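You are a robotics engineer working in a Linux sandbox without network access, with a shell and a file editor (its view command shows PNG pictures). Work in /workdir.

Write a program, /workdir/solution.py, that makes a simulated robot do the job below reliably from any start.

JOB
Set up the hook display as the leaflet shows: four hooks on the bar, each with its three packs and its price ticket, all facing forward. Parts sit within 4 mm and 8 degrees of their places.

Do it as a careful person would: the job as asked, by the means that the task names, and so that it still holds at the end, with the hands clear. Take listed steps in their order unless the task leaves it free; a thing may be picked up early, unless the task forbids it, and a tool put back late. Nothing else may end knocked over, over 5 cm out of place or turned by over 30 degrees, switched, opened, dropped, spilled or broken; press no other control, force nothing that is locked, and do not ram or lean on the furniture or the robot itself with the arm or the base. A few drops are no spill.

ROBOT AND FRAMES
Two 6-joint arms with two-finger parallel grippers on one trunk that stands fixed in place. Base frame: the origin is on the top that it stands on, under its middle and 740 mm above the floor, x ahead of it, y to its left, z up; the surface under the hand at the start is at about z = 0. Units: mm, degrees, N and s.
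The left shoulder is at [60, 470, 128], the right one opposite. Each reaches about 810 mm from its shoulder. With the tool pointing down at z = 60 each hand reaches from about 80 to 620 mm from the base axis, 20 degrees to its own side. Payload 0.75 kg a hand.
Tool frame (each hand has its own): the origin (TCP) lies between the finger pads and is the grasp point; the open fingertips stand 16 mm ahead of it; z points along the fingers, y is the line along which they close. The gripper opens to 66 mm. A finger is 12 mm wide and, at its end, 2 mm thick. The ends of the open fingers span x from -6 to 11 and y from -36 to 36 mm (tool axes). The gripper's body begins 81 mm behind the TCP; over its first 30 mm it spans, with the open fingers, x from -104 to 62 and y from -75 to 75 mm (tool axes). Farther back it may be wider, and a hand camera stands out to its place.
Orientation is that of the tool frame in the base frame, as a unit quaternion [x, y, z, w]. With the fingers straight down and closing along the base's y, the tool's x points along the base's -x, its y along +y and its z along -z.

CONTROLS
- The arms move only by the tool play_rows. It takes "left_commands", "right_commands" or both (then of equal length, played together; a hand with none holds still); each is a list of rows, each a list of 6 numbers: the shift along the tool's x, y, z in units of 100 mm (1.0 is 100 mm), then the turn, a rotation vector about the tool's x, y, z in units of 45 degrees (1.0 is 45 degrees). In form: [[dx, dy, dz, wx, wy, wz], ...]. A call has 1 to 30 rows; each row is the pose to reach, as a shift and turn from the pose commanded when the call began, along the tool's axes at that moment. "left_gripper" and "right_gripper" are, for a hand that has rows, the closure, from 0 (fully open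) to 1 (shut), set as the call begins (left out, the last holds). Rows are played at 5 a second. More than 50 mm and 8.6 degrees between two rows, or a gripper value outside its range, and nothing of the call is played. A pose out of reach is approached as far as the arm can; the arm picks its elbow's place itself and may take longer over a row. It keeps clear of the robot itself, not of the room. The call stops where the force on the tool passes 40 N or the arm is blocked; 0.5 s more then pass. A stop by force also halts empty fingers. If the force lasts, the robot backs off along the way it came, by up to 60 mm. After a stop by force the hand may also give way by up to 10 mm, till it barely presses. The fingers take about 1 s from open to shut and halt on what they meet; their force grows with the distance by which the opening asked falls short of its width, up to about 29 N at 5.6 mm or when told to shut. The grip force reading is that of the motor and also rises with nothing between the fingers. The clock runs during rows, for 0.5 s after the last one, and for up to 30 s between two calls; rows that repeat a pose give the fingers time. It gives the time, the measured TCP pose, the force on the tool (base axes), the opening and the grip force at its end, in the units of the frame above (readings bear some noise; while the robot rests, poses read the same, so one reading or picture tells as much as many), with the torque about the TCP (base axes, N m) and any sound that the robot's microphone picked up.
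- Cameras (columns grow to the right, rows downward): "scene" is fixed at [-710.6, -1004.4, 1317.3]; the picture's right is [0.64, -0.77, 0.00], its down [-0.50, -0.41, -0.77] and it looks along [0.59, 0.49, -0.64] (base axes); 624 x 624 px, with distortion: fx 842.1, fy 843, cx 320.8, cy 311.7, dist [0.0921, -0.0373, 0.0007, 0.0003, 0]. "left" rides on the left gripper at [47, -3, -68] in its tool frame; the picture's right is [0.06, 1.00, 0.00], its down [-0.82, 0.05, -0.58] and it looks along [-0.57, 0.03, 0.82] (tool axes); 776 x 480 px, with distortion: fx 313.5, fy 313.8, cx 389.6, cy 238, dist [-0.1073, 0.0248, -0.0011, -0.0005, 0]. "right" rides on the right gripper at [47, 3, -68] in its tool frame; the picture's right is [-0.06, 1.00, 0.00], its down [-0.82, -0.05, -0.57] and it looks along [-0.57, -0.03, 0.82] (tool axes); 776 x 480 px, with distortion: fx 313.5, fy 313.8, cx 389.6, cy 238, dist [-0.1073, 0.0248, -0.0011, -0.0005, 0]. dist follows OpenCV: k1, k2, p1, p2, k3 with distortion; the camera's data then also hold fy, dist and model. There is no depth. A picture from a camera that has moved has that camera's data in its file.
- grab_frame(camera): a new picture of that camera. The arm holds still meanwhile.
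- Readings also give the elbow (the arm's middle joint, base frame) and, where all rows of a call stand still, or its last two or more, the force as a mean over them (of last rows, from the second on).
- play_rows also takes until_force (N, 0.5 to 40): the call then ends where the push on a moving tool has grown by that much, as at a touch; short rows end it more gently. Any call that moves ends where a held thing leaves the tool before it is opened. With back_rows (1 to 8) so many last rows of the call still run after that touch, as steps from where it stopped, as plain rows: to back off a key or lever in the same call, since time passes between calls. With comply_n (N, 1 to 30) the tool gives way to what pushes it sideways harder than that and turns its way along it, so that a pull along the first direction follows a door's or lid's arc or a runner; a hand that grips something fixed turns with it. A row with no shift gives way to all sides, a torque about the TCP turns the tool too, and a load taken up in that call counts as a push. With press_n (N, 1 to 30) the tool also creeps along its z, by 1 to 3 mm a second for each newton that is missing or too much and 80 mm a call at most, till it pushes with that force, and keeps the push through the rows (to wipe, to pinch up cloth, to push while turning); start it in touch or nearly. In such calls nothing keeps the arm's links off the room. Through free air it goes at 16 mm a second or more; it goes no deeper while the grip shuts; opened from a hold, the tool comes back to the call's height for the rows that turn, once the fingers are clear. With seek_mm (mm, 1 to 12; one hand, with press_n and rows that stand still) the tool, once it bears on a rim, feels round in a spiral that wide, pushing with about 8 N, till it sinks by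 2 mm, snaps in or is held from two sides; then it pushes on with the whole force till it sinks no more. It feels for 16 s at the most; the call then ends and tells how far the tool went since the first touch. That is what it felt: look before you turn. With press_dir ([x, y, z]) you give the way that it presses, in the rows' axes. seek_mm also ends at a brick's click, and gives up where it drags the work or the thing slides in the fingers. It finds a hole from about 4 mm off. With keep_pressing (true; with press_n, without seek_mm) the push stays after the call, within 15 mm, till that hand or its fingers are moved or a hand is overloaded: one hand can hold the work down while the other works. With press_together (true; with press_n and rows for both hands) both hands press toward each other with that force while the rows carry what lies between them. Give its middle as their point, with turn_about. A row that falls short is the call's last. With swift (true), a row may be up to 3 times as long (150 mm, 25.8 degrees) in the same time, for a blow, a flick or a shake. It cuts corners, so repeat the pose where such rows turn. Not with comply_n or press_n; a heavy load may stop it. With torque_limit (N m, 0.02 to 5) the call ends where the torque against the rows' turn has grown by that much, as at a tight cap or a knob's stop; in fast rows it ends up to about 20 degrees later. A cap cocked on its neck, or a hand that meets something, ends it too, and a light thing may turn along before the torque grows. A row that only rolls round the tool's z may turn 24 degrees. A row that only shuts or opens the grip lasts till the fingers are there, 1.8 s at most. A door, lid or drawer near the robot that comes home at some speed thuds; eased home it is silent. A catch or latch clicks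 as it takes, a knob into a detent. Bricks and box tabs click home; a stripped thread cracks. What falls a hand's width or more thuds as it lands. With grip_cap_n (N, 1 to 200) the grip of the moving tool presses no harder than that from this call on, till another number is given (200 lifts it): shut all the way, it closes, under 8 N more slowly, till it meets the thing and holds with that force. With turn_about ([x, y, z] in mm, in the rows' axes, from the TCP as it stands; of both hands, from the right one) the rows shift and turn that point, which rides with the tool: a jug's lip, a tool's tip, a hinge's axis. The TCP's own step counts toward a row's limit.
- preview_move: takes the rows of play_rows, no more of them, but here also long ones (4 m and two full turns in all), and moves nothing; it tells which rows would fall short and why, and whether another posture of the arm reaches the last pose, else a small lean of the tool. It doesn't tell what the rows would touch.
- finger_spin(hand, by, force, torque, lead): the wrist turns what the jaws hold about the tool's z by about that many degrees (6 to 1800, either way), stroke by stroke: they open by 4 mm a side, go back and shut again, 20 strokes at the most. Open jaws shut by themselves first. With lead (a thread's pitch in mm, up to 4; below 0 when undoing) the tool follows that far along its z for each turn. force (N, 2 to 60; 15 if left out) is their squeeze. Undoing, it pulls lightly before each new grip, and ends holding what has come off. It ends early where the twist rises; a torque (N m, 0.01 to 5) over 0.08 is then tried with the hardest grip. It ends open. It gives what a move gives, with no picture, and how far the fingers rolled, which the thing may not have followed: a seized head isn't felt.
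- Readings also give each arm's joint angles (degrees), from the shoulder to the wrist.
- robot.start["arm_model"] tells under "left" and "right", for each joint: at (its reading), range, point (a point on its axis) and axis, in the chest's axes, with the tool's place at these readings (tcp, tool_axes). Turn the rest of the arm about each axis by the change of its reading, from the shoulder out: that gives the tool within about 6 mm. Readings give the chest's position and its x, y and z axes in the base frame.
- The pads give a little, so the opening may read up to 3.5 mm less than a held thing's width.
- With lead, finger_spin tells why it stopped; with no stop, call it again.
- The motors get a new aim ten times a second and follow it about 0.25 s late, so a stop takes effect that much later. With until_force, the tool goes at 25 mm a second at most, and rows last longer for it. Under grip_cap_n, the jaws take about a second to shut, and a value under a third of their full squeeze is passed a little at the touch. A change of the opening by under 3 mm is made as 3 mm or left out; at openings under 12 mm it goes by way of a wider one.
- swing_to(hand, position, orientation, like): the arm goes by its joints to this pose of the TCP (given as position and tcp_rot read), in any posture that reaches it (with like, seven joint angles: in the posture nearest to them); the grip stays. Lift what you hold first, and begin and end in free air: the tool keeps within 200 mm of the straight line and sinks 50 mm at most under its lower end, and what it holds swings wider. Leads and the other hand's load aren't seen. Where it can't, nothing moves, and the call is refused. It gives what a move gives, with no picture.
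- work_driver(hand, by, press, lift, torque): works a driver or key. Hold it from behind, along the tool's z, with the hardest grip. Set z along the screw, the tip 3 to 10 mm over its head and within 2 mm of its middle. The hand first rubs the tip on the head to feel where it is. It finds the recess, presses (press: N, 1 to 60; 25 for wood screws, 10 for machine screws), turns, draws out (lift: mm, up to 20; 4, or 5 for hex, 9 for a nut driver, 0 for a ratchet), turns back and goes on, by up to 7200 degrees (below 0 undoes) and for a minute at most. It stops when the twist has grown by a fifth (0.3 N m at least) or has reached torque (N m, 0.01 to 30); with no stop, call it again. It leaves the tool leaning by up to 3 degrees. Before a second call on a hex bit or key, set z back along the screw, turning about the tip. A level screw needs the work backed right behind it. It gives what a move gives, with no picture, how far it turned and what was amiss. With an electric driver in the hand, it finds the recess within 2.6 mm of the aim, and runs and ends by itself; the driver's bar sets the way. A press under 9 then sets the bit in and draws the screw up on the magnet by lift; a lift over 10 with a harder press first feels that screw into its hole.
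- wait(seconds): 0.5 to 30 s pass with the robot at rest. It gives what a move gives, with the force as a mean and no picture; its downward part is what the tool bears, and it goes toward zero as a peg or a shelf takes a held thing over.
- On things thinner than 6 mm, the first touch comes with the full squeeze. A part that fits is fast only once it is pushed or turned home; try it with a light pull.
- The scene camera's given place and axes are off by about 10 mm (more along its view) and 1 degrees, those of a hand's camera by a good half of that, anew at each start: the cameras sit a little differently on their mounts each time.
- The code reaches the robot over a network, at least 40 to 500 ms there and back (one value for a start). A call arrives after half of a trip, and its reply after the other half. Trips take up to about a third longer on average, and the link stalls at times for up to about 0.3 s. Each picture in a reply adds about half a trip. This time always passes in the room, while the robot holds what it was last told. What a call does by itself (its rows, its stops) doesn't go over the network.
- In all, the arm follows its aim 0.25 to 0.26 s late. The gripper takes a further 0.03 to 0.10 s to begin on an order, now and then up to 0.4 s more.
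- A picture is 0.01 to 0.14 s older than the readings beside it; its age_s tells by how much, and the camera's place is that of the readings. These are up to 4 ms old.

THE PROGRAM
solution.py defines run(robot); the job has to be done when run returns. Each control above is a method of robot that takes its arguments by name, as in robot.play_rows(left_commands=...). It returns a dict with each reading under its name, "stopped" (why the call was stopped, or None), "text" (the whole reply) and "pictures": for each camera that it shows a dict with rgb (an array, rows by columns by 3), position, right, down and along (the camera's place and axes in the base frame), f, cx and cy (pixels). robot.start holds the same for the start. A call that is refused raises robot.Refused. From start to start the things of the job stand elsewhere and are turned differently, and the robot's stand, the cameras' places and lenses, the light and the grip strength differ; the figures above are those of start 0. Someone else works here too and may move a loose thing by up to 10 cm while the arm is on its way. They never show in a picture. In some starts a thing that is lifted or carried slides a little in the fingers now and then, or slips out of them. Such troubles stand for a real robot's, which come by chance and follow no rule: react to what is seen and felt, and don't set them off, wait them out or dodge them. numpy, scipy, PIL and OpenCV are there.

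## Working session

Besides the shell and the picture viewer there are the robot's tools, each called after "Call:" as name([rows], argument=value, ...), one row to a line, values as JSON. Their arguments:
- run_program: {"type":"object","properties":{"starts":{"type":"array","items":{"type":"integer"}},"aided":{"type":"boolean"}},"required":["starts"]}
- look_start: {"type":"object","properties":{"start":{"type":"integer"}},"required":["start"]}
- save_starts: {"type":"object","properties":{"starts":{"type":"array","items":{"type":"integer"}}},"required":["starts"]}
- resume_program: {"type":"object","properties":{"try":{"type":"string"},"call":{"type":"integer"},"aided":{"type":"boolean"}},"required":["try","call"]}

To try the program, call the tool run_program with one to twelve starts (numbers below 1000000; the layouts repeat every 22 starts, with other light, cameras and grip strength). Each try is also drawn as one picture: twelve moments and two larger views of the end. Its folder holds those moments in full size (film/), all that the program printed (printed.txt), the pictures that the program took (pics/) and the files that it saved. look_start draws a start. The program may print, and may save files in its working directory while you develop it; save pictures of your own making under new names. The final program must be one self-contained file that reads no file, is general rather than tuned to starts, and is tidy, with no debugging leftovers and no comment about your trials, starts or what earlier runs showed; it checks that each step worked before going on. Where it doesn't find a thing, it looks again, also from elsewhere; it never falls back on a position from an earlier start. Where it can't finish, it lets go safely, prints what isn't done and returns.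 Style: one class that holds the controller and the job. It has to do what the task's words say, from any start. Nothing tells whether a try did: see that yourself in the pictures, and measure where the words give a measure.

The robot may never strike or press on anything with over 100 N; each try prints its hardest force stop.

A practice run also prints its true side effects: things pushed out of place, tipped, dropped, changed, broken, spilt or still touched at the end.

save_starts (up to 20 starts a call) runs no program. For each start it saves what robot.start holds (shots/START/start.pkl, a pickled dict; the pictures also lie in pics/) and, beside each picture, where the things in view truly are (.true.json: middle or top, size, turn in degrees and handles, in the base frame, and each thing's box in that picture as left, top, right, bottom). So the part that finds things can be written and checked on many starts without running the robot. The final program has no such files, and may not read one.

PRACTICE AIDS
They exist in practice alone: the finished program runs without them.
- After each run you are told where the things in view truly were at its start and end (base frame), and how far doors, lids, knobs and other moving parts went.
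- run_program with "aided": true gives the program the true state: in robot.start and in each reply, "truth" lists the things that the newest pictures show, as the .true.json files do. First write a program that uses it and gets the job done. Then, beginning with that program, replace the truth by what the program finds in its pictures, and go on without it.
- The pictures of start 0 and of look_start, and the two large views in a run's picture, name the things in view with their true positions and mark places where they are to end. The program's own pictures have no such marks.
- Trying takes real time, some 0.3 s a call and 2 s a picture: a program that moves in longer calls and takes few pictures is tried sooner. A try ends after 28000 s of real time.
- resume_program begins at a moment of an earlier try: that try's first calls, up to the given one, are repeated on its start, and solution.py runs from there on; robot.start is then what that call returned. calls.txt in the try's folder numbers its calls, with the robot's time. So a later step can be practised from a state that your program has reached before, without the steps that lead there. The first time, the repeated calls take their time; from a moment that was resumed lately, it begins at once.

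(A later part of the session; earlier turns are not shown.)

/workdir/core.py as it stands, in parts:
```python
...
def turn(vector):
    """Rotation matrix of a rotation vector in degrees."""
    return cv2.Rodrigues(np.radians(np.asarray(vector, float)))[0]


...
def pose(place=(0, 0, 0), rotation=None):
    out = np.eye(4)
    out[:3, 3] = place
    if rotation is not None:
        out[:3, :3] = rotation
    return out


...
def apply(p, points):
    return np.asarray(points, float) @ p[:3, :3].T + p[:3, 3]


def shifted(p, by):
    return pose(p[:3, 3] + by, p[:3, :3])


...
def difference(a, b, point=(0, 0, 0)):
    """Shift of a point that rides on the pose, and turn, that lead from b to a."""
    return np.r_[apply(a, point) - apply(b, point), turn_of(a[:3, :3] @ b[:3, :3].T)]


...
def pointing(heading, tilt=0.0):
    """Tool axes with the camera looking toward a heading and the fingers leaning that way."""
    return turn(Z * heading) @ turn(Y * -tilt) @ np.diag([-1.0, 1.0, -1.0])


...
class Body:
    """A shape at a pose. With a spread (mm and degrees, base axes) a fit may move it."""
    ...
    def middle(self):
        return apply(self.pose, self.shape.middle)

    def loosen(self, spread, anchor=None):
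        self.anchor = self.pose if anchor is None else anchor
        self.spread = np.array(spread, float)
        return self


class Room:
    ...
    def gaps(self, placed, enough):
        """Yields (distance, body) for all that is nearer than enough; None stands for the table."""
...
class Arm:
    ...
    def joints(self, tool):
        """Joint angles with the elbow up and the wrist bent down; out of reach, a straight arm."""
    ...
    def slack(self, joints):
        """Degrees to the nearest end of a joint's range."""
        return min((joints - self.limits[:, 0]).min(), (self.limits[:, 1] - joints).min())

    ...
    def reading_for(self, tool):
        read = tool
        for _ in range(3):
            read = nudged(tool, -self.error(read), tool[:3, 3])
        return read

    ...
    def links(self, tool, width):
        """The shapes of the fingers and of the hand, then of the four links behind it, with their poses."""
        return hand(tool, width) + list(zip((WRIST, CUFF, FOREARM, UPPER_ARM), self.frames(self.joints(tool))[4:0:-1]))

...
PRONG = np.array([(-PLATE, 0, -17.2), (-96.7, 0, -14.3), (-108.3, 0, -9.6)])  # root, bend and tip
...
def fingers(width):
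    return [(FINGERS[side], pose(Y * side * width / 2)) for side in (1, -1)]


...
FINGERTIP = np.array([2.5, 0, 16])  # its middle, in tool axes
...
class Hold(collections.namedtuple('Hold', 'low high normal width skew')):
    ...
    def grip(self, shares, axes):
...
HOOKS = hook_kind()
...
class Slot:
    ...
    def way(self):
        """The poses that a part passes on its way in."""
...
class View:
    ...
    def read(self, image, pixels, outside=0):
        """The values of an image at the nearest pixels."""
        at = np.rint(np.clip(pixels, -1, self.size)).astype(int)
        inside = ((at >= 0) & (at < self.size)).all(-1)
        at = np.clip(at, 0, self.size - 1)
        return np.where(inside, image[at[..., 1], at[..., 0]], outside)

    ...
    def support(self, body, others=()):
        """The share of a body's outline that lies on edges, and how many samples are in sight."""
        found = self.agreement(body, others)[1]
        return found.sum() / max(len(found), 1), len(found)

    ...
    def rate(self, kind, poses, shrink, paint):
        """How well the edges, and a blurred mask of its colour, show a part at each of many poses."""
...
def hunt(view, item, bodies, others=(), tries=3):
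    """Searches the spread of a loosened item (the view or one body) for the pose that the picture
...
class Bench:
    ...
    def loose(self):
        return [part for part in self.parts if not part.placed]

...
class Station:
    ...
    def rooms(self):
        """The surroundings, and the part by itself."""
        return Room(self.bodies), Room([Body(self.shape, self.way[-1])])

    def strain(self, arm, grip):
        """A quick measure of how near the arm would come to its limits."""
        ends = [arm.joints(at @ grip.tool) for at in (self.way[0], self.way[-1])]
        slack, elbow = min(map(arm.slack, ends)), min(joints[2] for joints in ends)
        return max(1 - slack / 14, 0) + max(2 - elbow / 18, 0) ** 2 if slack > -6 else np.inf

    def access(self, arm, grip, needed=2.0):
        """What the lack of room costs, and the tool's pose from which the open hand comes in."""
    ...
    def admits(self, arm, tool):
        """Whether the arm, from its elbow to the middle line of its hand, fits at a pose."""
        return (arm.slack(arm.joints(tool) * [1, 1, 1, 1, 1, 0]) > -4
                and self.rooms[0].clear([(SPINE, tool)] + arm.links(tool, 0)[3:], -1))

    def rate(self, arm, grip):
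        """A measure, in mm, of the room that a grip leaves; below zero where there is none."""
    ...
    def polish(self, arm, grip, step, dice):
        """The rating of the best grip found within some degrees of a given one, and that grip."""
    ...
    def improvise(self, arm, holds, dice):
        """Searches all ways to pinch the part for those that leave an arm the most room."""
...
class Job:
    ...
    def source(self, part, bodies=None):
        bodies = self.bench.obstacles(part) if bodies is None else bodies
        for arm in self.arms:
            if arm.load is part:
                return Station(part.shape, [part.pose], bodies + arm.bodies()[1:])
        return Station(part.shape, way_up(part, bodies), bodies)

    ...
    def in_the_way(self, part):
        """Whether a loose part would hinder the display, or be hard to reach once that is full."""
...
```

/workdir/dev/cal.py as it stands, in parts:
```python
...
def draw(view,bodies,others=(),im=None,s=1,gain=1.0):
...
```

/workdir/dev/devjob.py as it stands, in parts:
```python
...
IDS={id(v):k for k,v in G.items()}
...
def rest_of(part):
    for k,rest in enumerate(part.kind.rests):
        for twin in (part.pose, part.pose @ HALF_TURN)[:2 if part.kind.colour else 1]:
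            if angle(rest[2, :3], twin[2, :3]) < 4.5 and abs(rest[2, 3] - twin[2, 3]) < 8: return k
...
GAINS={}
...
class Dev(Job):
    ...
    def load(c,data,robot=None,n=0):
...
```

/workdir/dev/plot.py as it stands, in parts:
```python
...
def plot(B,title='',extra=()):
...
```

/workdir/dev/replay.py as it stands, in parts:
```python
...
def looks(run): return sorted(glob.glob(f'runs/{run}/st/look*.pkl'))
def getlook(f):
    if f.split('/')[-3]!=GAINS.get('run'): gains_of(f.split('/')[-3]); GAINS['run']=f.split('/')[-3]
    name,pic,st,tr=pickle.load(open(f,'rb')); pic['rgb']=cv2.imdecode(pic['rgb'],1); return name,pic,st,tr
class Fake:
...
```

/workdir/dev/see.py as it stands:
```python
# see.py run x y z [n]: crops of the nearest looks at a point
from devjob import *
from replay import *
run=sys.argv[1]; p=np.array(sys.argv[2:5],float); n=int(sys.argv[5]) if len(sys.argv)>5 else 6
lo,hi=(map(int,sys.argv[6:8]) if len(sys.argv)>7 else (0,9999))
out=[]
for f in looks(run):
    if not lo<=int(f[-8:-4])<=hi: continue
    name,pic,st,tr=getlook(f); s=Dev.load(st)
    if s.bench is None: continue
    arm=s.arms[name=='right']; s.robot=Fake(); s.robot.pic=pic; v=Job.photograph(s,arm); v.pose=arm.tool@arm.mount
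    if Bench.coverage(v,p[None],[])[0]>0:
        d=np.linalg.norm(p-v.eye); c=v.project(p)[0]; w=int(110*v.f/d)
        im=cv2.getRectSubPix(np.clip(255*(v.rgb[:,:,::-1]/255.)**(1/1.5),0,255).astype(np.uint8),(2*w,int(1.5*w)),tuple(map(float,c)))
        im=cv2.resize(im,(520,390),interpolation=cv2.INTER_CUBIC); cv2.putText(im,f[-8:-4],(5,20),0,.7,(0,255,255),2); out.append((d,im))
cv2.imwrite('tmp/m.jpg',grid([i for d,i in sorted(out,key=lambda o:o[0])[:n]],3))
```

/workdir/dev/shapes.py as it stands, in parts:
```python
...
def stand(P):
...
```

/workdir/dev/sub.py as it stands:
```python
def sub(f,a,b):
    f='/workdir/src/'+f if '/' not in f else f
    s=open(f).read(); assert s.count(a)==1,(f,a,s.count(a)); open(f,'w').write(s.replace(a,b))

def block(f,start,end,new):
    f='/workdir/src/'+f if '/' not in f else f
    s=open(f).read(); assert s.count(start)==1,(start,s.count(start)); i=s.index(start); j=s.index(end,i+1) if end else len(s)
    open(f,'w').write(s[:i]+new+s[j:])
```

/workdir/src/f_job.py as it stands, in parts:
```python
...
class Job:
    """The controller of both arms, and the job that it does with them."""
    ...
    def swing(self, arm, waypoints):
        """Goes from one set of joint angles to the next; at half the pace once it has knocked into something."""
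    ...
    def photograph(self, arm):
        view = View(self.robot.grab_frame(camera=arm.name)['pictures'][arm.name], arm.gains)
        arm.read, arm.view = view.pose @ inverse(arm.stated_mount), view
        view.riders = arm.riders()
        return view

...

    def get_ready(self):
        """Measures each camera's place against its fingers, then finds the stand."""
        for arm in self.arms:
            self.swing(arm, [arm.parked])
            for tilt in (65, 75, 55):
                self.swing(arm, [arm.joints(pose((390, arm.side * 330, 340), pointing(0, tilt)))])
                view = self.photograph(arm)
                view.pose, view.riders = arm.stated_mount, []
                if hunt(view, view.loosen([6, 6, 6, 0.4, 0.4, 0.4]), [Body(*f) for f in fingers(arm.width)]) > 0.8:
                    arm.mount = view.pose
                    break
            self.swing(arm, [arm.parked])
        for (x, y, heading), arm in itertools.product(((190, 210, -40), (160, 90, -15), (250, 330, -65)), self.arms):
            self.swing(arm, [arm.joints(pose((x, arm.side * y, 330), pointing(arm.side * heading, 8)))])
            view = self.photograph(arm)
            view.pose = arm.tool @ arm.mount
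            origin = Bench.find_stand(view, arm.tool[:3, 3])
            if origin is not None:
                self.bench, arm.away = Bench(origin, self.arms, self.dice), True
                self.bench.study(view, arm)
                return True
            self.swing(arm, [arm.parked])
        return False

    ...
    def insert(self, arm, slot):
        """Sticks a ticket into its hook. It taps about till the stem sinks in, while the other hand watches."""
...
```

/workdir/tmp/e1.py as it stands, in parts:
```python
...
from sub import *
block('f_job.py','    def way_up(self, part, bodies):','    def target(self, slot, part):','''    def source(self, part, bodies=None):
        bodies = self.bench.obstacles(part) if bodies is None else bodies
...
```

View /workdir/tmp/a.png

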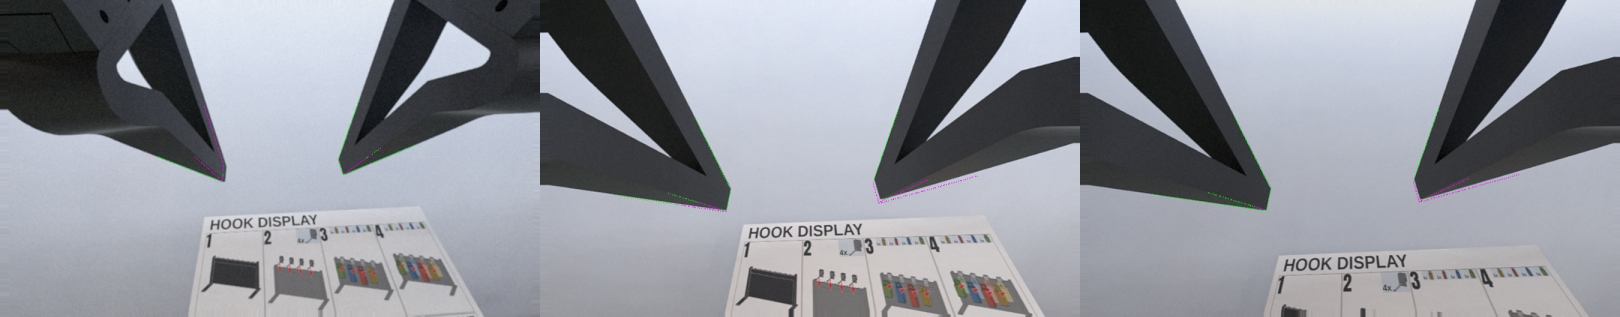

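```bash
cd /workdir && cat > tmp/e.py <<'E'
import sys; sys.path.insert(0,'dev')
from sub import *
sub('f_job.py',"""            for tilt in (65, 75, 55):
                self.swing(arm, [arm.joints(pose((390, arm.side * 330, 340), pointing(0, tilt)))])
                view = self.photograph(arm)
                view.pose, view.riders = arm.stated_mount, []
                if hunt(view, view.loosen([6, 6, 6, 0.4, 0.4, 0.4]), [Body(*f) for f in fingers(arm.width)]) > 0.8:
                    arm.mount = view.pose
                    break
""","""            for tilt in (65, 75, 55):
                self.swing(arm, [arm.joints(pose((390, arm.side * 330, 340), pointing(0, tilt)))])
                if self.find_camera(arm):
                    break
""")
sub('f_job.py','''    def get_ready(self):
        """Measures each camera's place against its fingers, then finds the stand."""
''','''    def find_camera(self, arm):
        """Measures the camera's place on the hand from how it sees the fingers. Returns whether that worked."""
        view, tips = self.photograph(arm), [Body(*finger) for finger in fingers(arm.width)]
        view.riders = []
        for attempt in range(30):
            view.pose = shifted(arm.stated_mount, self.dice.normal(size=3) * min(3 * attempt, 9))
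            view.loosen([8, 8, 8, 0.4, 0.4, 0.4], arm.stated_mount)
            if [hunt(view, view, tips) for _ in range(2)][-1] > 0.95:
                arm.mount = view.pose
                return True
        return False

    def get_ready(self):
        """Measures each camera's place with the fingers held before the wall, then finds the stand."""
''')
E
python tmp/e.py; dev/build.sh; cat > dev/fcal.py <<'E'
from replay import *
ims=[]
for run in sys.argv[1:]:
    out=[]
    for f in looks(run)[:8]:
        name,pic,st,tr=getlook(f); s=Dev.load(st); arm=s.arms[name=='right']
        if s.bench is not None: break
        s.robot=Fake(); s.robot.pic=pic; arm.gains=GAINS[name]; s.photograph=lambda a:Job.photograph(s,a); v=s.photograph(arm)
        if arm.read[2,2]<-.7: continue
        t=time.time(); ok=s.find_camera(arm); d=difference(arm.mount,arm.stated_mount); F=[Body(*x) for x in fingers(arm.width)]
        out.append(f'{name[0]} {int(ok)} {d} n{sum(arm.view.support(x,F)[1] for x in F)} {time.time()-t:.1f}s')
        if not ok or np.linalg.norm(d)>14: ims.append(draw(arm.view,F,gain=1.3))
    print(run,*out[:1],*out[-1:])
if ims: cv2.imwrite('tmp/a.png',cv2.resize(np.hstack(ims[-4:-1]),None,fx=.6,fy=.6,interpolation=cv2.INTER_AREA))
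E
python dev/fcal.py $(ls runs | grep -E "^(032|026|014|013)_") 2>&1 | sed -E 's/ +/ /g'
```

```text
Traceback (most recent call last):
 File "/workdir/dev/fcal.py", line 6, in <module>
 name,pic,st,tr=getlook(f); s=Dev.load(st); arm=s.arms[name=='right']
 ~~~~~~~^^^
 File "/workdir/dev/replay.py", line 6, in getlook
 if f.split('/')[-3]!=GAINS.get('run'): gains_of(f.split('/')[-3]); GAINS['run']=f.split('/')[-3]
 ~~~~~~~~^^^^^^^^^^^^^^^^^^
 File "/workdir/dev/devjob.py", line 33, in gains_of
 p=json.load(open(f'/workdir/runs/{run}/pics/000_{n}.json')); p['rgb']=cv2.imread(f'/workdir/runs/{run}/pics/000_{n}.png')[...,::-1]
 ~~~~^^^^^^^^^^^^^^^^^^^^^^^^^^^^^^^^^^^^^^^^^^
FileNotFoundError: [Errno 2] No such file or directory: '/workdir/runs/013_start23/pics/000_left.json'
```

```bash
cd /workdir && python dev/fcal.py $(ls runs | grep -E "^(032|026)_") 2>&1 | sed -E 's/ +/ /g'
```

```text
026_start1 l 1 [ 1.4 -2.3 5.8 -0.1 -0.9 -0.2] n215 0.2s r 1 [-3.2 4.4 0.4 0.1 -0.3 -0.1] n202 0.2s
026_start11 l 1 [-0.7 4.9 2.1 -0.5 0. -0.6] n207 0.2s r 1 [-2.4 -0.2 -4.7 0.5 -0. 0.2] n188 0.2s
026_start15 l 1 [-1.7 3.2 -1.7 0.1 0.1 -0.3] n200 0.1s r 1 [10.2 9.9 -6.9 -0.2 0.5 0.3] n166 0.1s
026_start16 l 1 [ 2.7 -1.6 -9. 0.1 -0.5 -0.3] n169 0.1s r 1 [-5.3 -3.7 5. 0.6 0.2 -0.4] n218 0.2s
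026_start19 l 1 [-1.3 -2.2 1.9 0.1 -0.4 -0.4] n205 0.2s r 1 [-5.9 3.3 12.3 -0.2 -0.3 -0. ] n240 0.1s
026_start3 l 1 [ 7.3 2.1 -2.8 0.1 -0.4 -0.5] n185 0.1s r 1 [-4.5 -0.3 -0.1 -0.1 -0.2 0.4] n201 0.1s
026_start4 l 1 [ 0.5 -5.6 10.9 -0.2 -0.3 -0.3] n230 0.1s r 1 [ 7.2 6.2 -6.8 -0. -0.6 0.2] n167 0.2s
026_start7 l 1 [ 6.9 -0.4 -8. 0.2 0.4 -0.1] n169 0.1s r 1 [-4.7 3.6 10. 0.3 -0.1 0.4] n235 0.2s
032_start44 l 1 [-2.3 2.5 -2.7 -0.1 0.4 -0.4] n195 0.2s r 1 [ 4.2 0.9 1.6 -0.4 0.2 0. ] n196 0.1s
032_start46 l 1 [ 0.8 -2.2 2. 0. 0. -0.4] n203 0.1s r 1 [-9. -1.8 7.9 -0.2 0. 0.6] n233 0.1s
032_start49 l 1 [-4.1 4.5 5.6 -0.2 -0. -0.2] n223 0.1s r 1 [-7.8 1.7 10.3 0. -0.1 0.5] n239 0.1s
032_start50 l 1 [ 3.1 0.4 -2.4 -0.2 -0.8 -0.1] n188 0.1s r 1 [ 3.2 2.3 -3.2 0. -0.3 -0.7] n184 0.1s
032_start52 l 1 [-6.9 3.5 4.4 -0.2 0.2 0. ] n222 0.2s r 1 [ 5.5 3.7 -1.9 -0.5 -0.1 1. ] n184 0.2s
032_start53 l 1 [ 8.3 7.8 -6.8 -0.4 0.3 -0.3] n173 0.2s r 1 [ 2.3 -5.6 -1.2 -0.1 -0.3 -0. ] n191 0.1s
032_start54 l 1 [-0.9 3. 1. -0.1 0. -0.5] n205 0.1s r 1 [ 2.8 3.4 2.7 0.4 -0.9 -0.1] n201 0.2s
032_start56 l 1 [ 3.8 6.2 0.8 -0.1 0. -0.2] n197 0.2s r 1 [ 1.1 6.6 0. 0.3 -0.1 -0.6] n196 0.1s
032_start57 l 1 [-5.3 -2.3 4.8 0.1 0. -0.1] n220 0.2s r 1 [-5.1 -3. 16.1 0.4 -0.6 0.1] n254 0.2s
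032_start58 l 1 [-12.1 -0.5 11.2 0.2 0.2 -0.3] n251 0.2s r 1 [ 2.5 -1.9 -7.5 0.4 0.1 -0.1] n172 0.4s
032_start61 l 1 [-2.8 3.5 6.3 -0.2 0.1 0.6] n223 0.1s r 1 [ 3.9 -1.4 4. 0.1 0.4 0.2] n203 0.1s
032_start62 l 1 [ 0.2 -0.3 1.7 -0.2 -0. 0.2] n204 0.2s r 1 [-5. 0.3 7. 0.2 -0.6 0.2] n224 0.2s
```

View /workdir/tmp/a.png

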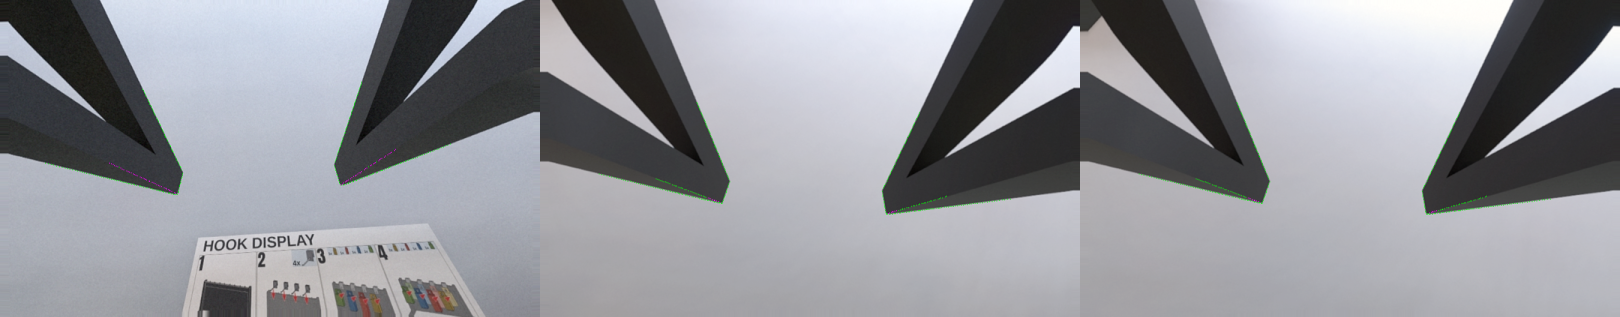

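```bash
cd /workdir && cat dev/why.py | head -30; cat dev/dry.py; cat dev/plot.py | head -30; ls runs/032_start53/st | grep -v look
```

```text
from devjob import *
from plot import plot
import collections
def why(st,arm,grip):
    if st.strain(arm,grip)==np.inf: return 'far'
    tool=st.way[-1]@grip.tool
    for nm,tools,w,room in (('held',[at@grip.tool for at in st.way[::-1]],grip.width,st.rooms[0]),('open',[tool,shifted(tool,-tool[:3,2]*48)],grip.opening,st.rooms[1])):
        for k,t in enumerate(stepped(tools,17)):
            j=arm.reach(t,2)
            if j is None:
                j=arm.joints(arm.reading_for(t)); return f'{nm}-lim{np.argmin(np.minimum(j-arm.limits[:,0],arm.limits[:,1]-j))}'
            for i,l in enumerate(arm.links(t,w)):
                for d,b in room.gaps([l],2):
                    return f"{nm}{min(k,1)}-{['fing','fing','hand','wrist','cuff','fore','upper'][i]}-{'table' if b is None else IDS.get(id(b.shape),'?')}"
    return 'ok'
ims=[]
for L in sys.argv[1:]:
    s=Dev.load(f'tmp/dry_last{L}.pkl'); B=s.bench; ims.append(plot(B,L)); slots=s.due()
    print('==',L,B.origin,[x.name for x in slots])
    for p in B.loose():
        if any(x.kind is p.kind for x in slots):
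            st=s.source(p); print(' ',p.kind,p.middle,round(bearing(p.pose[:3,0])),'moves',p.moves,'way',[(w[:3,3]-p.pose[:3,3]).round().tolist() for w in st.way[:1]])
            for arm in s.arms: print('    ',arm.name,collections.Counter(why(st,arm,g) for g in p.kind.grips).most_common(7))
            for x in slots[:1]:
                st=s.target(x,p)
                for arm in s.arms: print('   ->',arm.name,collections.Counter(why(st,arm,g) for g in p.kind.grips if g.cost<FIRM).most_common(7))
cv2.imwrite('tmp/m.png',grid(ims,2))
# dry.py layout [-v]: planner dry run on a surveyed state (no pictures, perfect motion)
from devjob import *
import replay,glob
class Dry(Dev):
    def log(s,*a):
        s.lines.append(f'[c{time.process_time():.0f}] '+' '.join(map(str,a)))
        if '-v' in sys.argv: print(s.lines[-1],flush=True)
    def save(s,n): pass
    def survey(s): pass
    def play(s,arm,poses,**o): return {}
    def follow(s,arm,path,touching=False):
        arm.read=arm.frames(path[-1])[5]; s.rows+=len(path)+5
        if arm.load: arm.load.pose=arm.tool@inverse(arm.grip.tool)
    def set_fingers(s,arm,w,squeeze=200): arm.width=w or s.cur.least+1; s.rows+=8
    def look(s,arm):
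        for p in s.bench.parts: p.seen=arm.view.number
        s.nl+=1
        return arm.view
    def take(s,arm,part,grip): s.cur=grip; Job.take(s,arm,part,grip)
    def next_move(s,slots):
        open(f'tmp/dry_last{s.L}.pkl','wb').write(s.state())
        m=Dev.next_move(s,slots)
        if m is None: raise SystemExit
        s.nm+=1; s.worst=max(s.worst,m.cost)
        if s.nm>48: raise SystemExit
        return m
    def grasp(s,arm,part,grip,outside): s.cur=grip; Job.grasp(s,arm,part,grip,outside)
    put=Job.put; settle=Job.settle; carry=Job.carry; lower=Job.lower
def state(L):
    f=glob.glob(f'runs/01[34]_start{L+22}/st/surveyed.pkl')
    if f: return f[0]
    f=f'tmp/L{L}.pkl'
    if not os.path.exists(f):
        j=replay.replay(f'011_start{L}'); del j.photograph; open(f,'wb').write(j.state())
    return f
def dry(L):
    s=Dry.load(state(L)); s.robot=replay.Fake(); s.rows=s.nl=s.nm=s.worst=0; s.lines=[]; s.L=L
    s.bench.steps=display_slots(s.bench.origin); s.bench.slots=sum(s.bench.steps,[])
    try: s.work()
    except SystemExit: pass
    open(f'tmp/dry{L}.txt','w').write('\n'.join(s.lines))
    print(L,'moves',s.nm,'rows',s.rows,'looks',s.nl,'cpu %.0f'%time.process_time(),'undone',[x.name for x in s.bench.slots if not x.filled][:3],'parts',len(s.bench.parts))
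if __name__=='__main__': dry(int(sys.argv[1]))
from devjob import *
COL={'green':(0,170,0),'blue':(255,80,0),'red':(0,0,230),'yellow':(0,200,230),None:(90,90,90)}
def plot(B,title='',extra=()):
    S=.5; im=np.full((400,700,3),255,np.uint8)
    P=lambda p:np.c_[(700-p[:,1])*S,(760-p[:,0])*S]
    for b in [B.display]+B.fixed+B.parts+list(extra):
        c=COL[b.kind.colour] if isinstance(b,Part) else (230,230,230) if b is B.display else (170,150,150)
        for so in b.shape.solids:
            cv2.fillConvexPoly(im,cv2.convexHull((P(apply(b.pose,so.corners))*8).astype(np.int32)),c,shift=3)
        if isinstance(b,Part) and b.kind.name=='pack':
            q=P(apply(b.pose,[(0,0,0),(-30,0,0)])).astype(int); cv2.line(im,tuple(q[0]),tuple(q[1]),(0,0,0),1)
    cv2.putText(im,title,(5,15),0,.5,(0,0,0),1); return im
if __name__=='__main__':
    cv2.imwrite('tmp/m.png',grid([plot(Dev.load(f'runs/{r}/st/surveyed.pkl').bench,r) for r in sys.argv[1:]],2))
0010.pkl
0058.pkl
0065.pkl
0074.pkl
0081.pkl
0092.pkl
0106.pkl
0117.pkl
0134.pkl
0144.pkl
0152.pkl
0166.pkl
0182.pkl
```

```bash
cd /workdir && cat > tmp/w.py <<'E'
import sys; sys.path.insert(0,'dev')
from devjob import *
from plot import plot
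s=Dev.load('runs/032_start53/st/0182.pkl'); B=s.bench; cv2.imwrite('tmp/m.png',plot(B,'53'))
for p in B.loose():
    if p.kind is HOOKS:
        print(p.middle-B.origin,p.pose[:3,3]-B.origin,apply(p.pose,PRONG[2])-B.origin,B.rest_of(p),'searches',p.searches,len(p.grips),p.moves,p.failures)
        src=s.source(p); print([ (w[:3,3]-p.pose[:3,3]) for w in src.way])
        for g in p.grips: print([ (round(src.rate(a,g),1),round(src.strain(a,g),1),src.access(a,g)[0]) for a in s.arms],g.width,g.skew)
        for seed in range(3):
            s.dice=np.random.default_rng(seed)
            for a in s.arms:
                t=time.time(); gs=src.improvise(a,p.kind.holds,s.dice); print(a.name,[(round(float(src.rate(a,g)),1),round(float(src.access(a,g)[0]),1),round(float(g.skew)),g.hold.width) for g in gs],round(time.time()-t))
E
python tmp/w.py
```

```text
[ 70.2 -58.4  22.7] [ 35.  -22.2  29.5] [110.5 -99.9  20.4] 1 searches 6 2 0 0
[array([ 27.9, -28.7,  25. ]), array([ 27.9, -28.7,   9. ]), array([ 6.3, -6.4,  9. ]), array([0., 0., 0.])]
[(-inf, inf, inf), (-inf, np.float64(1.7), inf)] 19.97013104276654 42.65697463825325
[(-inf, inf, inf), (-inf, np.float64(1.6), inf)] 20.253276801717334 43.15320665922456
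left [] 1
right [] 13
left [] 1
right [] 14
left [] 1
right [] 13
```

View /workdir/tmp/m.png

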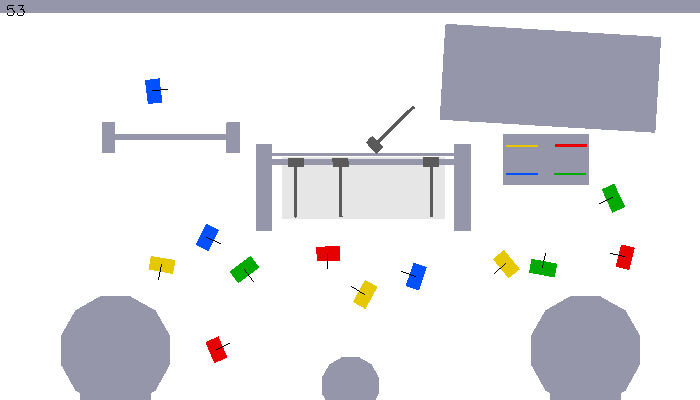

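```bash
cd /workdir && cat > tmp/w.py <<'E'
import sys; sys.path.insert(0,'dev')
from devjob import *
s=Dev.load('runs/032_start53/st/0081.pkl'); B=s.bench
NM=['fing','fing','hand','wrist','cuff','fore','upper']
def tight(src,a,g):
    tool=src.way[-1]@g.tool; out=[]
    for at in (tool, src.way[0] @ g.tool, shifted(tool, tool[:3, 2] * -28)):
        j=a.joints(a.reading_for(at))
        out.append((j.round().astype(int).tolist(),round(float(a.slack(j)),1),[(NM[i],'table' if b is None else IDS.get(id(b.shape),'?'),round(float(d),1)) for i,l in enumerate(a.links(at,g.opening)) for d,b in src.rooms[0].gaps([l],8)]))
    return out
print(B.origin)
for p in B.loose():
    if p.kind is HOOKS and abs(p.middle[1])<150:
        print(p.middle-B.origin,'searches',p.searches,len(p.grips),s.in_the_way(p))
        src=s.source(p); a=s.arms[1]
        for g in p.grips: print(round(src.rate(a,g),1),src.access(a,g)[0],g.hold.width,g.skew,*tight(src,a,g),sep='\n   ')
        import core
        for seed in range(2):
            dice=np.random.default_rng(seed); found=[]; holds=p.kind.holds; self=src; arm=a
            for axes in Rotation.random(9000, rng=dice).as_matrix():
                hold, shares = holds[dice.integers(len(holds))], dice.uniform(size=3)
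                if len(found) < 2400 and self.way[-1][2, :3] @ axes[:, 2] < 0 and self.admits(arm, self.way[-1] @ hold.grip(shares, axes).tool):
                    grips = [hold.grip(shares, axes @ turn(Z * roll)) for roll in range(0, 360, 20)]
                    found += [(self.rate(arm, grip), grip) for grip in grips]
            print(len(found),sum(w>-np.inf for w,g in found))
            for count, step in ((24, 7), (12, 4), (6, 2.5), (6, 1.2)):
                found = [self.polish(arm, grip, step, dice) for worth, grip in sorted(found, key=lambda entry: -entry[0])[:count] if worth > -np.inf]
            for w,g in sorted(found,key=lambda e:-e[0])[:2]: print(round(w,1),g.hold.width,g.skew,apply(g.tool,FINGERTIP),(p.pose@g.tool)[:3,2],*tight(src,a,g),sep='\n   ')
E
python tmp/w.py
```

```text
[436.  -25.7  -0. ]
[ 69.  -57.4  16.5] searches 2 0 True
1494 52
-6.6
   30
   5.654761849439565
   [-3.   0.  -4.4]
   [-0.2  0.3 -1. ]
   ([41, 65, 29, 16, 80, 87], 12.8, [('fing', 'gSTAND', -2.5), ('hand', 'gSTAND', -2.5), ('cuff', 'gSTAND', 1.0)])
   ([37, 67, 21, 16, 88, 85], 6.3, [('fing', 'gSTAND', 4.2), ('hand', 'gSTAND', -1.9), ('hand', 'fleaflet', 3.3)])
   ([40, 64, 26, 15, 85, 87], 11.3, [('fing', 'gSTAND', -2.5), ('hand', 'gSTAND', -2.5)])
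-6.7
   30
   7.504911200664159
   [-2.3  0.  -5.7]
   [-0.1  0.3 -0.9]
   ([40, 63, 34, 18, 76, 79], 15.0, [('fing', 'gSTAND', -2.4), ('hand', 'gSTAND', -2.4), ('wrist', 'gSTAND', 8.0), ('cuff', 'gSTAND', 0.7)])
   ([36, 64, 27, 18, 83, 78], 12.5, [('fing', 'gSTAND', 4.4), ('hand', 'gSTAND', -1.9), ('hand', 'fleaflet', 0.6)])
   ([39, 62, 32, 18, 80, 80], 16.6, [('fing', 'gSTAND', -2.4), ('hand', 'gSTAND', -2.4)])
1530 28
-6.3
   30
   4.020716914891474
   [-2.9  0.  -6.6]
   [-0.1  0.2 -1. ]
   ([43, 66, 27, 10, 82, 87], 11.9, [('fing', 'gSTAND', -2.4), ('hand', 'gSTAND', -2.4), ('wrist', 'gSTAND', 1.3), ('cuff', 'gSTAND', 1.2)])
   ([39, 68, 19, 10, 89, 84], 4.4, [('fing', 'gSTAND', 0.8), ('hand', 'gSTAND', -1.7)])
   ([42, 65, 23, 10, 86, 87], 8.4, [('fing', 'gSTAND', -2.4), ('hand', 'gSTAND', -2.5)])
-6.5
   30
   5.405745226971677
   [-1.5  0.  -4.1]
   [-0.2  0.3 -0.9]
   ([41, 65, 30, 17, 80, 83], 13.2, [('fing', 'gSTAND', -2.5), ('hand', 'gSTAND', -2.4), ('cuff', 'gSTAND', 0.6)])
   ([37, 67, 23, 17, 87, 81], 7.5, [('fing', 'gSTAND', 4.9), ('hand', 'gSTAND', -1.8), ('hand', 'fleaflet', 2.1)])
   ([40, 64, 28, 17, 84, 83], 12.7, [('fing', 'gSTAND', -2.5), ('hand', 'gSTAND', -2.4)])
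```

```bash
cd /workdir && python - <<'E'
import glob,json,numpy as np
R=[]
for d in sorted(glob.glob('shots/*'),key=lambda d:int(d[6:])):
    T=json.load(open(d+'/pics/000_scene.true.json'))
    g=[t for t in T if t['name']=='green price ticket']
    if g: R.append((int(d[6:]),g[0]['centre'][0]+23,g[0]['centre'][1]+413))
print([tuple(map(int,r)) for r in R])
E
grep -h ready runs/0[1-3]*/log.txt | awk '{print $7,$8,$9}' | sort -u | tr '\n' ';' | cut -c1-900; cat dev/mc.py; cat dev/hard.py | head -20
```

```text
[ 434.7 -117.5;[ 434.9 -117.5;[ 436.9 -106.;[ 437. -106.2;[ 437.3 -106.3;[ 437.8 -106.3;[ 438.1 -112.5;[ 438.2 -112.4;[ 438.6 -111.5;[ 439. -112.4;[ 439.2 -112.5;[ 441.5 -118.4;[ 441.5 -119.4;[372.7 -52.3 0.;[380.2 -67.3 0.;[380.3 -67.2 0.;[380.7 -67.9 0.;[382.8 -59.8 -0.;[384.6 -65.7 -0.;[385.2 -66.2 -0.;[385.8 -66.6 -0.;[388.9 40.3 -0.;[389.3 40.5 -0.;[424.8 75.4 0.;[431.5 76.7 0.;[433.5 -68.3 0.;[434. 63.7 -0.;[434.1 34.8 -0.;[434.2 34.7 -0.;[435.6 -22.4 -0.;[436. -25.7 -0.;[436.1 -22.6 -0.;[436.1 -23.7 -0.;[436.5 -22.2 -0.;[436.6 -23. -0.;[436.6 -25.5 -0.;[437.5 -19.1 -0.;[437.6 -18.6 -0.;[437.7 -18.5 -0.;[437.8 -8.2 -0.;[437.9 -8.2 -0.;[438.1 86.4 -0.;[438.1 86.5 -0.;[438.2 -18.8 0.;[438.2 86.5 -0.;[438.3 86.6 -0.;[438.4 -18.9 0.;[438.5 -18.9 0.;[440.8 89.4 -0.;[441. 89.5 -0.;[441.1 89.6 -0.;[444.6 -7.8 0.;[444.9 -8.3 0.;[445.2 -8.3 0.;[445.3 -8.4 0.;[445.4 -8.2 0.;
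# mc.py kind n : can the planner get a dropped part at random places?
from devjob import *
import replay
from plot import plot
s=Dev.load('runs/026_start11/st/0766.pkl'); s.robot=replay.Fake(); B=s.bench; rng=np.random.default_rng(int(sys.argv[1]))
k=TICKETS['red']; room=Room(B.things()); n=0
while n<30:
    c=B.origin+np.r_[rng.normal((-20,-340),(90,110)),0]
    at=B.floor(c)@pose(c,turn(Z*rng.uniform(0,360)))@k.rests[rng.choice([0,0,0,2,3])]@(HALF_TURN if rng.random()<.5 else np.eye(4))
    if any(b for d,b in room.gaps([(k.shape,shifted(at,Z*3))],0)) or not B.on_table(c): continue
    n+=1; p=Part(k,at); p.doubt_left=0; B.parts.append(p); t=time.process_time()
    m=Job.next_move(s,[B.steps[4][2]]); B.parts.remove(p)
    if not(m and m.part is p and (m.stations[0].slot or m.stations[0].taking)) or time.process_time()-t>20: print(p.middle-B.origin,'long axis %.0f'%bearing(at[:3,1]),at[2,:3].round(),m and (m.arm.name,str(m.part.kind),round(m.cost,1),bool(m.stations[0].taking)),'%.0fs'%(time.process_time()-t),flush=True)
from devjob import *
from dry import state
dice=np.random.default_rng(0)
def variants(kind,n,skew):
    base=list(kind.grips)
    if kind is HOOKS:
        for s in (14,50,70,84):
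            for a in range(0,360,30): base+=fan(on_prong(s),5,turn(X*a)@Y,5.2,2.5,(-45,-15,15,45),turn(X*a)@-Z)
    out=[]
    for k in dice.integers(len(base),size=n):
        g=copy.copy(base[k]); c=np.array([2.5,0,10.])
        r=turn(Y*dice.uniform(-15,15))@turn(turn(Y*dice.uniform(0,360))@X*dice.uniform(0,skew))
        g.tool=g.tool@pose(c)@pose(rotation=r)@pose(-c); out.append(g)
    return out
def room_of(st,arm,g):
    if st.strain(arm,g)==np.inf: return -1
    c,o=st.access(arm,g)
    return -1 if c==np.inf else 2+9*(1-np.sqrt(c/2))
for L in map(int,sys.argv[1:]):
    s=Dev.load(state(L)); B=s.benchTraceback (most recent call last):
  File "<stdin>", line 5, in <module>
TypeError: string indices must be integers, not 'str'
```

```bash
cd /workdir && for d in runs/0[1-3]*; do s=${d##*start}; o=$(grep -h ready $d/log.txt 2>/dev/null | sed -E 's/.*True \[ *([0-9.]+) +([-0-9.]+).*/\1,\2/'); [ -n "$o" ] && echo "$((s%22)) $s $o"; done | sort -n -k1,1 -k2,2 -u | awk '{printf "L%s/%s:%s  ",$1,$2,$3}'
```

```text
L0/0:445.4,-8.2  L0/44:444.6,-7.8  L1/1:388.9,40.3  L1/23:389.3,40.5  L2/2:436.1,-22.6  L2/24:436.1,-23.7  L2/46:436.6,-23.  L3/3:438.5,-18.9  L3/25:438.4,-18.9  L4/4:384.6,-65.7  L5/5:437.,-106.2  L5/27:437.8,-106.3  L5/49:436.9,-106.  L6/28:380.2,-67.3  L6/50:380.7,-67.9  L7/7:439.,-112.4  L7/29:438.1,-112.5  L8/30:440.8,89.4  L8/52:441.,89.5  L9/31:436.6,-25.5  L9/53:436.,-25.7  L10/10:438.2,86.5  L10/32:438.3,86.6  L10/54:438.3,86.6  L11/11:437.7,-18.5  L11/33:437.5,-19.1  L12/34:434.,63.7  L12/56:424.8,75.4  L13/35:437.9,-8.2  L13/57:437.8,-8.2  L14/14:382.8,-59.8  L14/58:372.7,-52.3  L15/15:435.6,-22.4  L15/37:436.5,-22.2  L16/16:441.5,-118.4  L17/39:434.7,-117.5  L17/61:434.9,-117.5  L18/18:438.2,-112.4  L18/62:438.6,-111.5  L19/19:434.2,34.7  L20/42:433.5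,-68.3  L21/43:431.5,76.7  
```

```bash
cd /workdir && cat > tmp/w.py <<'E'
import sys; sys.path.insert(0,'dev')
from devjob import *
s=Dev.load('runs/032_start53/st/0081.pkl'); B=s.bench
NM=['fing','fing','hand','wrist','cuff','fore','upper']
def tight(src,a,g):
    tool=src.way[-1]@g.tool; out=[]
    for at in (tool, src.way[0] @ g.tool, shifted(tool, tool[:3, 2] * -28)):
        j=a.joints(a.reading_for(at))
        out.append((j.round().astype(int).tolist(),round(float(a.slack(j)),1),[(NM[i],'table' if b is None else IDS.get(id(b.shape),'?'),round(float(d),1)) for i,l in enumerate(a.links(at,g.opening)) for d,b in src.rooms[0].gaps([l],8)]))
    return out
print(B.origin, B.fixtures['leaflet'].pose[:3,3]-B.origin,B.leeway['leaflet'],s.arms[1].upper,s.arms[1].fore,s.arms[1].hand)
for p in B.loose():
    if p.kind is HOOKS and abs(p.middle[1])<150:
        src=s.source(p); a=s.arms[1]; print(p.pose[:3,3]-B.origin,apply(p.pose,PRONG)-B.origin,[ (w[:3,3]-p.pose[:3,3]) for w in src.way])
        for hs in ([1],[2],[3]):
            dice=np.random.default_rng(0); found=[]; holds=[p.kind.holds[h] for h in hs]; self=src; arm=a
            for axes in Rotation.random(9000, rng=dice).as_matrix():
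                hold, shares = holds[dice.integers(len(holds))], dice.uniform(size=3)
                if len(found) < 2400 and self.way[-1][2, :3] @ axes[:, 2] < 0 and self.admits(arm, self.way[-1] @ hold.grip(shares, axes).tool):
                    grips = [hold.grip(shares, axes @ turn(Z * roll)) for roll in range(0, 360, 20)]
                    found += [(self.rate(arm, grip), grip) for grip in grips]
            print(hs,len(found),sum(w>-np.inf for w,g in found))
            for count, step in ((24, 7), (12, 4), (6, 2.5), (6, 1.2)):
                found = [self.polish(arm, grip, step, dice) for worth, grip in sorted(found, key=lambda entry: -entry[0])[:count] if worth > -np.inf]
            for w,g in sorted(found,key=lambda e:-e[0])[:1]: print(round(w,1),g.hold.width,g.skew,apply(g.tool,FINGERTIP),(p.pose@g.tool)[:3,2],*tight(src,a,g),sep='\n   ')
E
python tmp/w.py; python dev/see.py 032_start53 505 -83 20 4
```

```text
[436.  -25.7  -0. ] [  73.3 -368.5   -2. ] [1.2 1.4 0.5 0.1 0.1 0.5] 305.8732580661474 299.9951166269212 199.73527480142315
[ 34.6 -22.6  30.8] [[ 38.4 -26.7  12.6]
 [100.4 -89.1   2.5]
 [109.  -97.7   5.4]] [array([ 28.2, -28.4,  25. ]), array([ 28.2, -28.4,   9. ]), array([ 6.3, -6.4,  9. ]), array([0., 0., 0.])]
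[1] 1620 118
-7.3
   16.4
   25.21603815049742
   [ 0.  -5.5  7.4]
   [-0.2  0.4 -0.9]
   ([39, 65, 29, 22, 80, 12], 12.9, [('fing', 'gSTAND', -2.3), ('hand', 'gSTAND', -2.4), ('cuff', 'gSTAND', -0.4)])
   ([35, 68, 19, 22, 88, 11], 3.7, [('hand', 'gSTAND', 0.9)])
   ([38, 64, 26, 21, 83, 12], 11.0, [('fing', 'gSTAND', -0.3), ('hand', 'gSTAND', -2.3)])
[2] 1044 4
-20.1
   5.2
   29.44638557566554
   [-20.   -2.  -19.3]
   [-0.1  0.8 -0.5]
   ([30, 56, 68, 68, 53, -122], 22.0, [('fing', 'gSTAND', -2.4), ('hand', 'table', -2.9), ('hand', 'gSTAND', -2.5), ('hand', 'fleaflet', 4.4), ('cuff', 'gSTAND', -0.5)])
   ([26, 56, 64, 64, 59, -118], 22.6, [('hand', 'gSTAND', -2.4), ('hand', 'fleaflet', -9.7), ('wrist', 'fleaflet', 5.3)])
   ([27, 53, 71, 67, 56, -122], 25.0, [('fing', 'gSTAND', -2.4), ('hand', 'gSTAND', -2.4), ('hand', 'fleaflet', 0.6)])
[3] 1872 0
```

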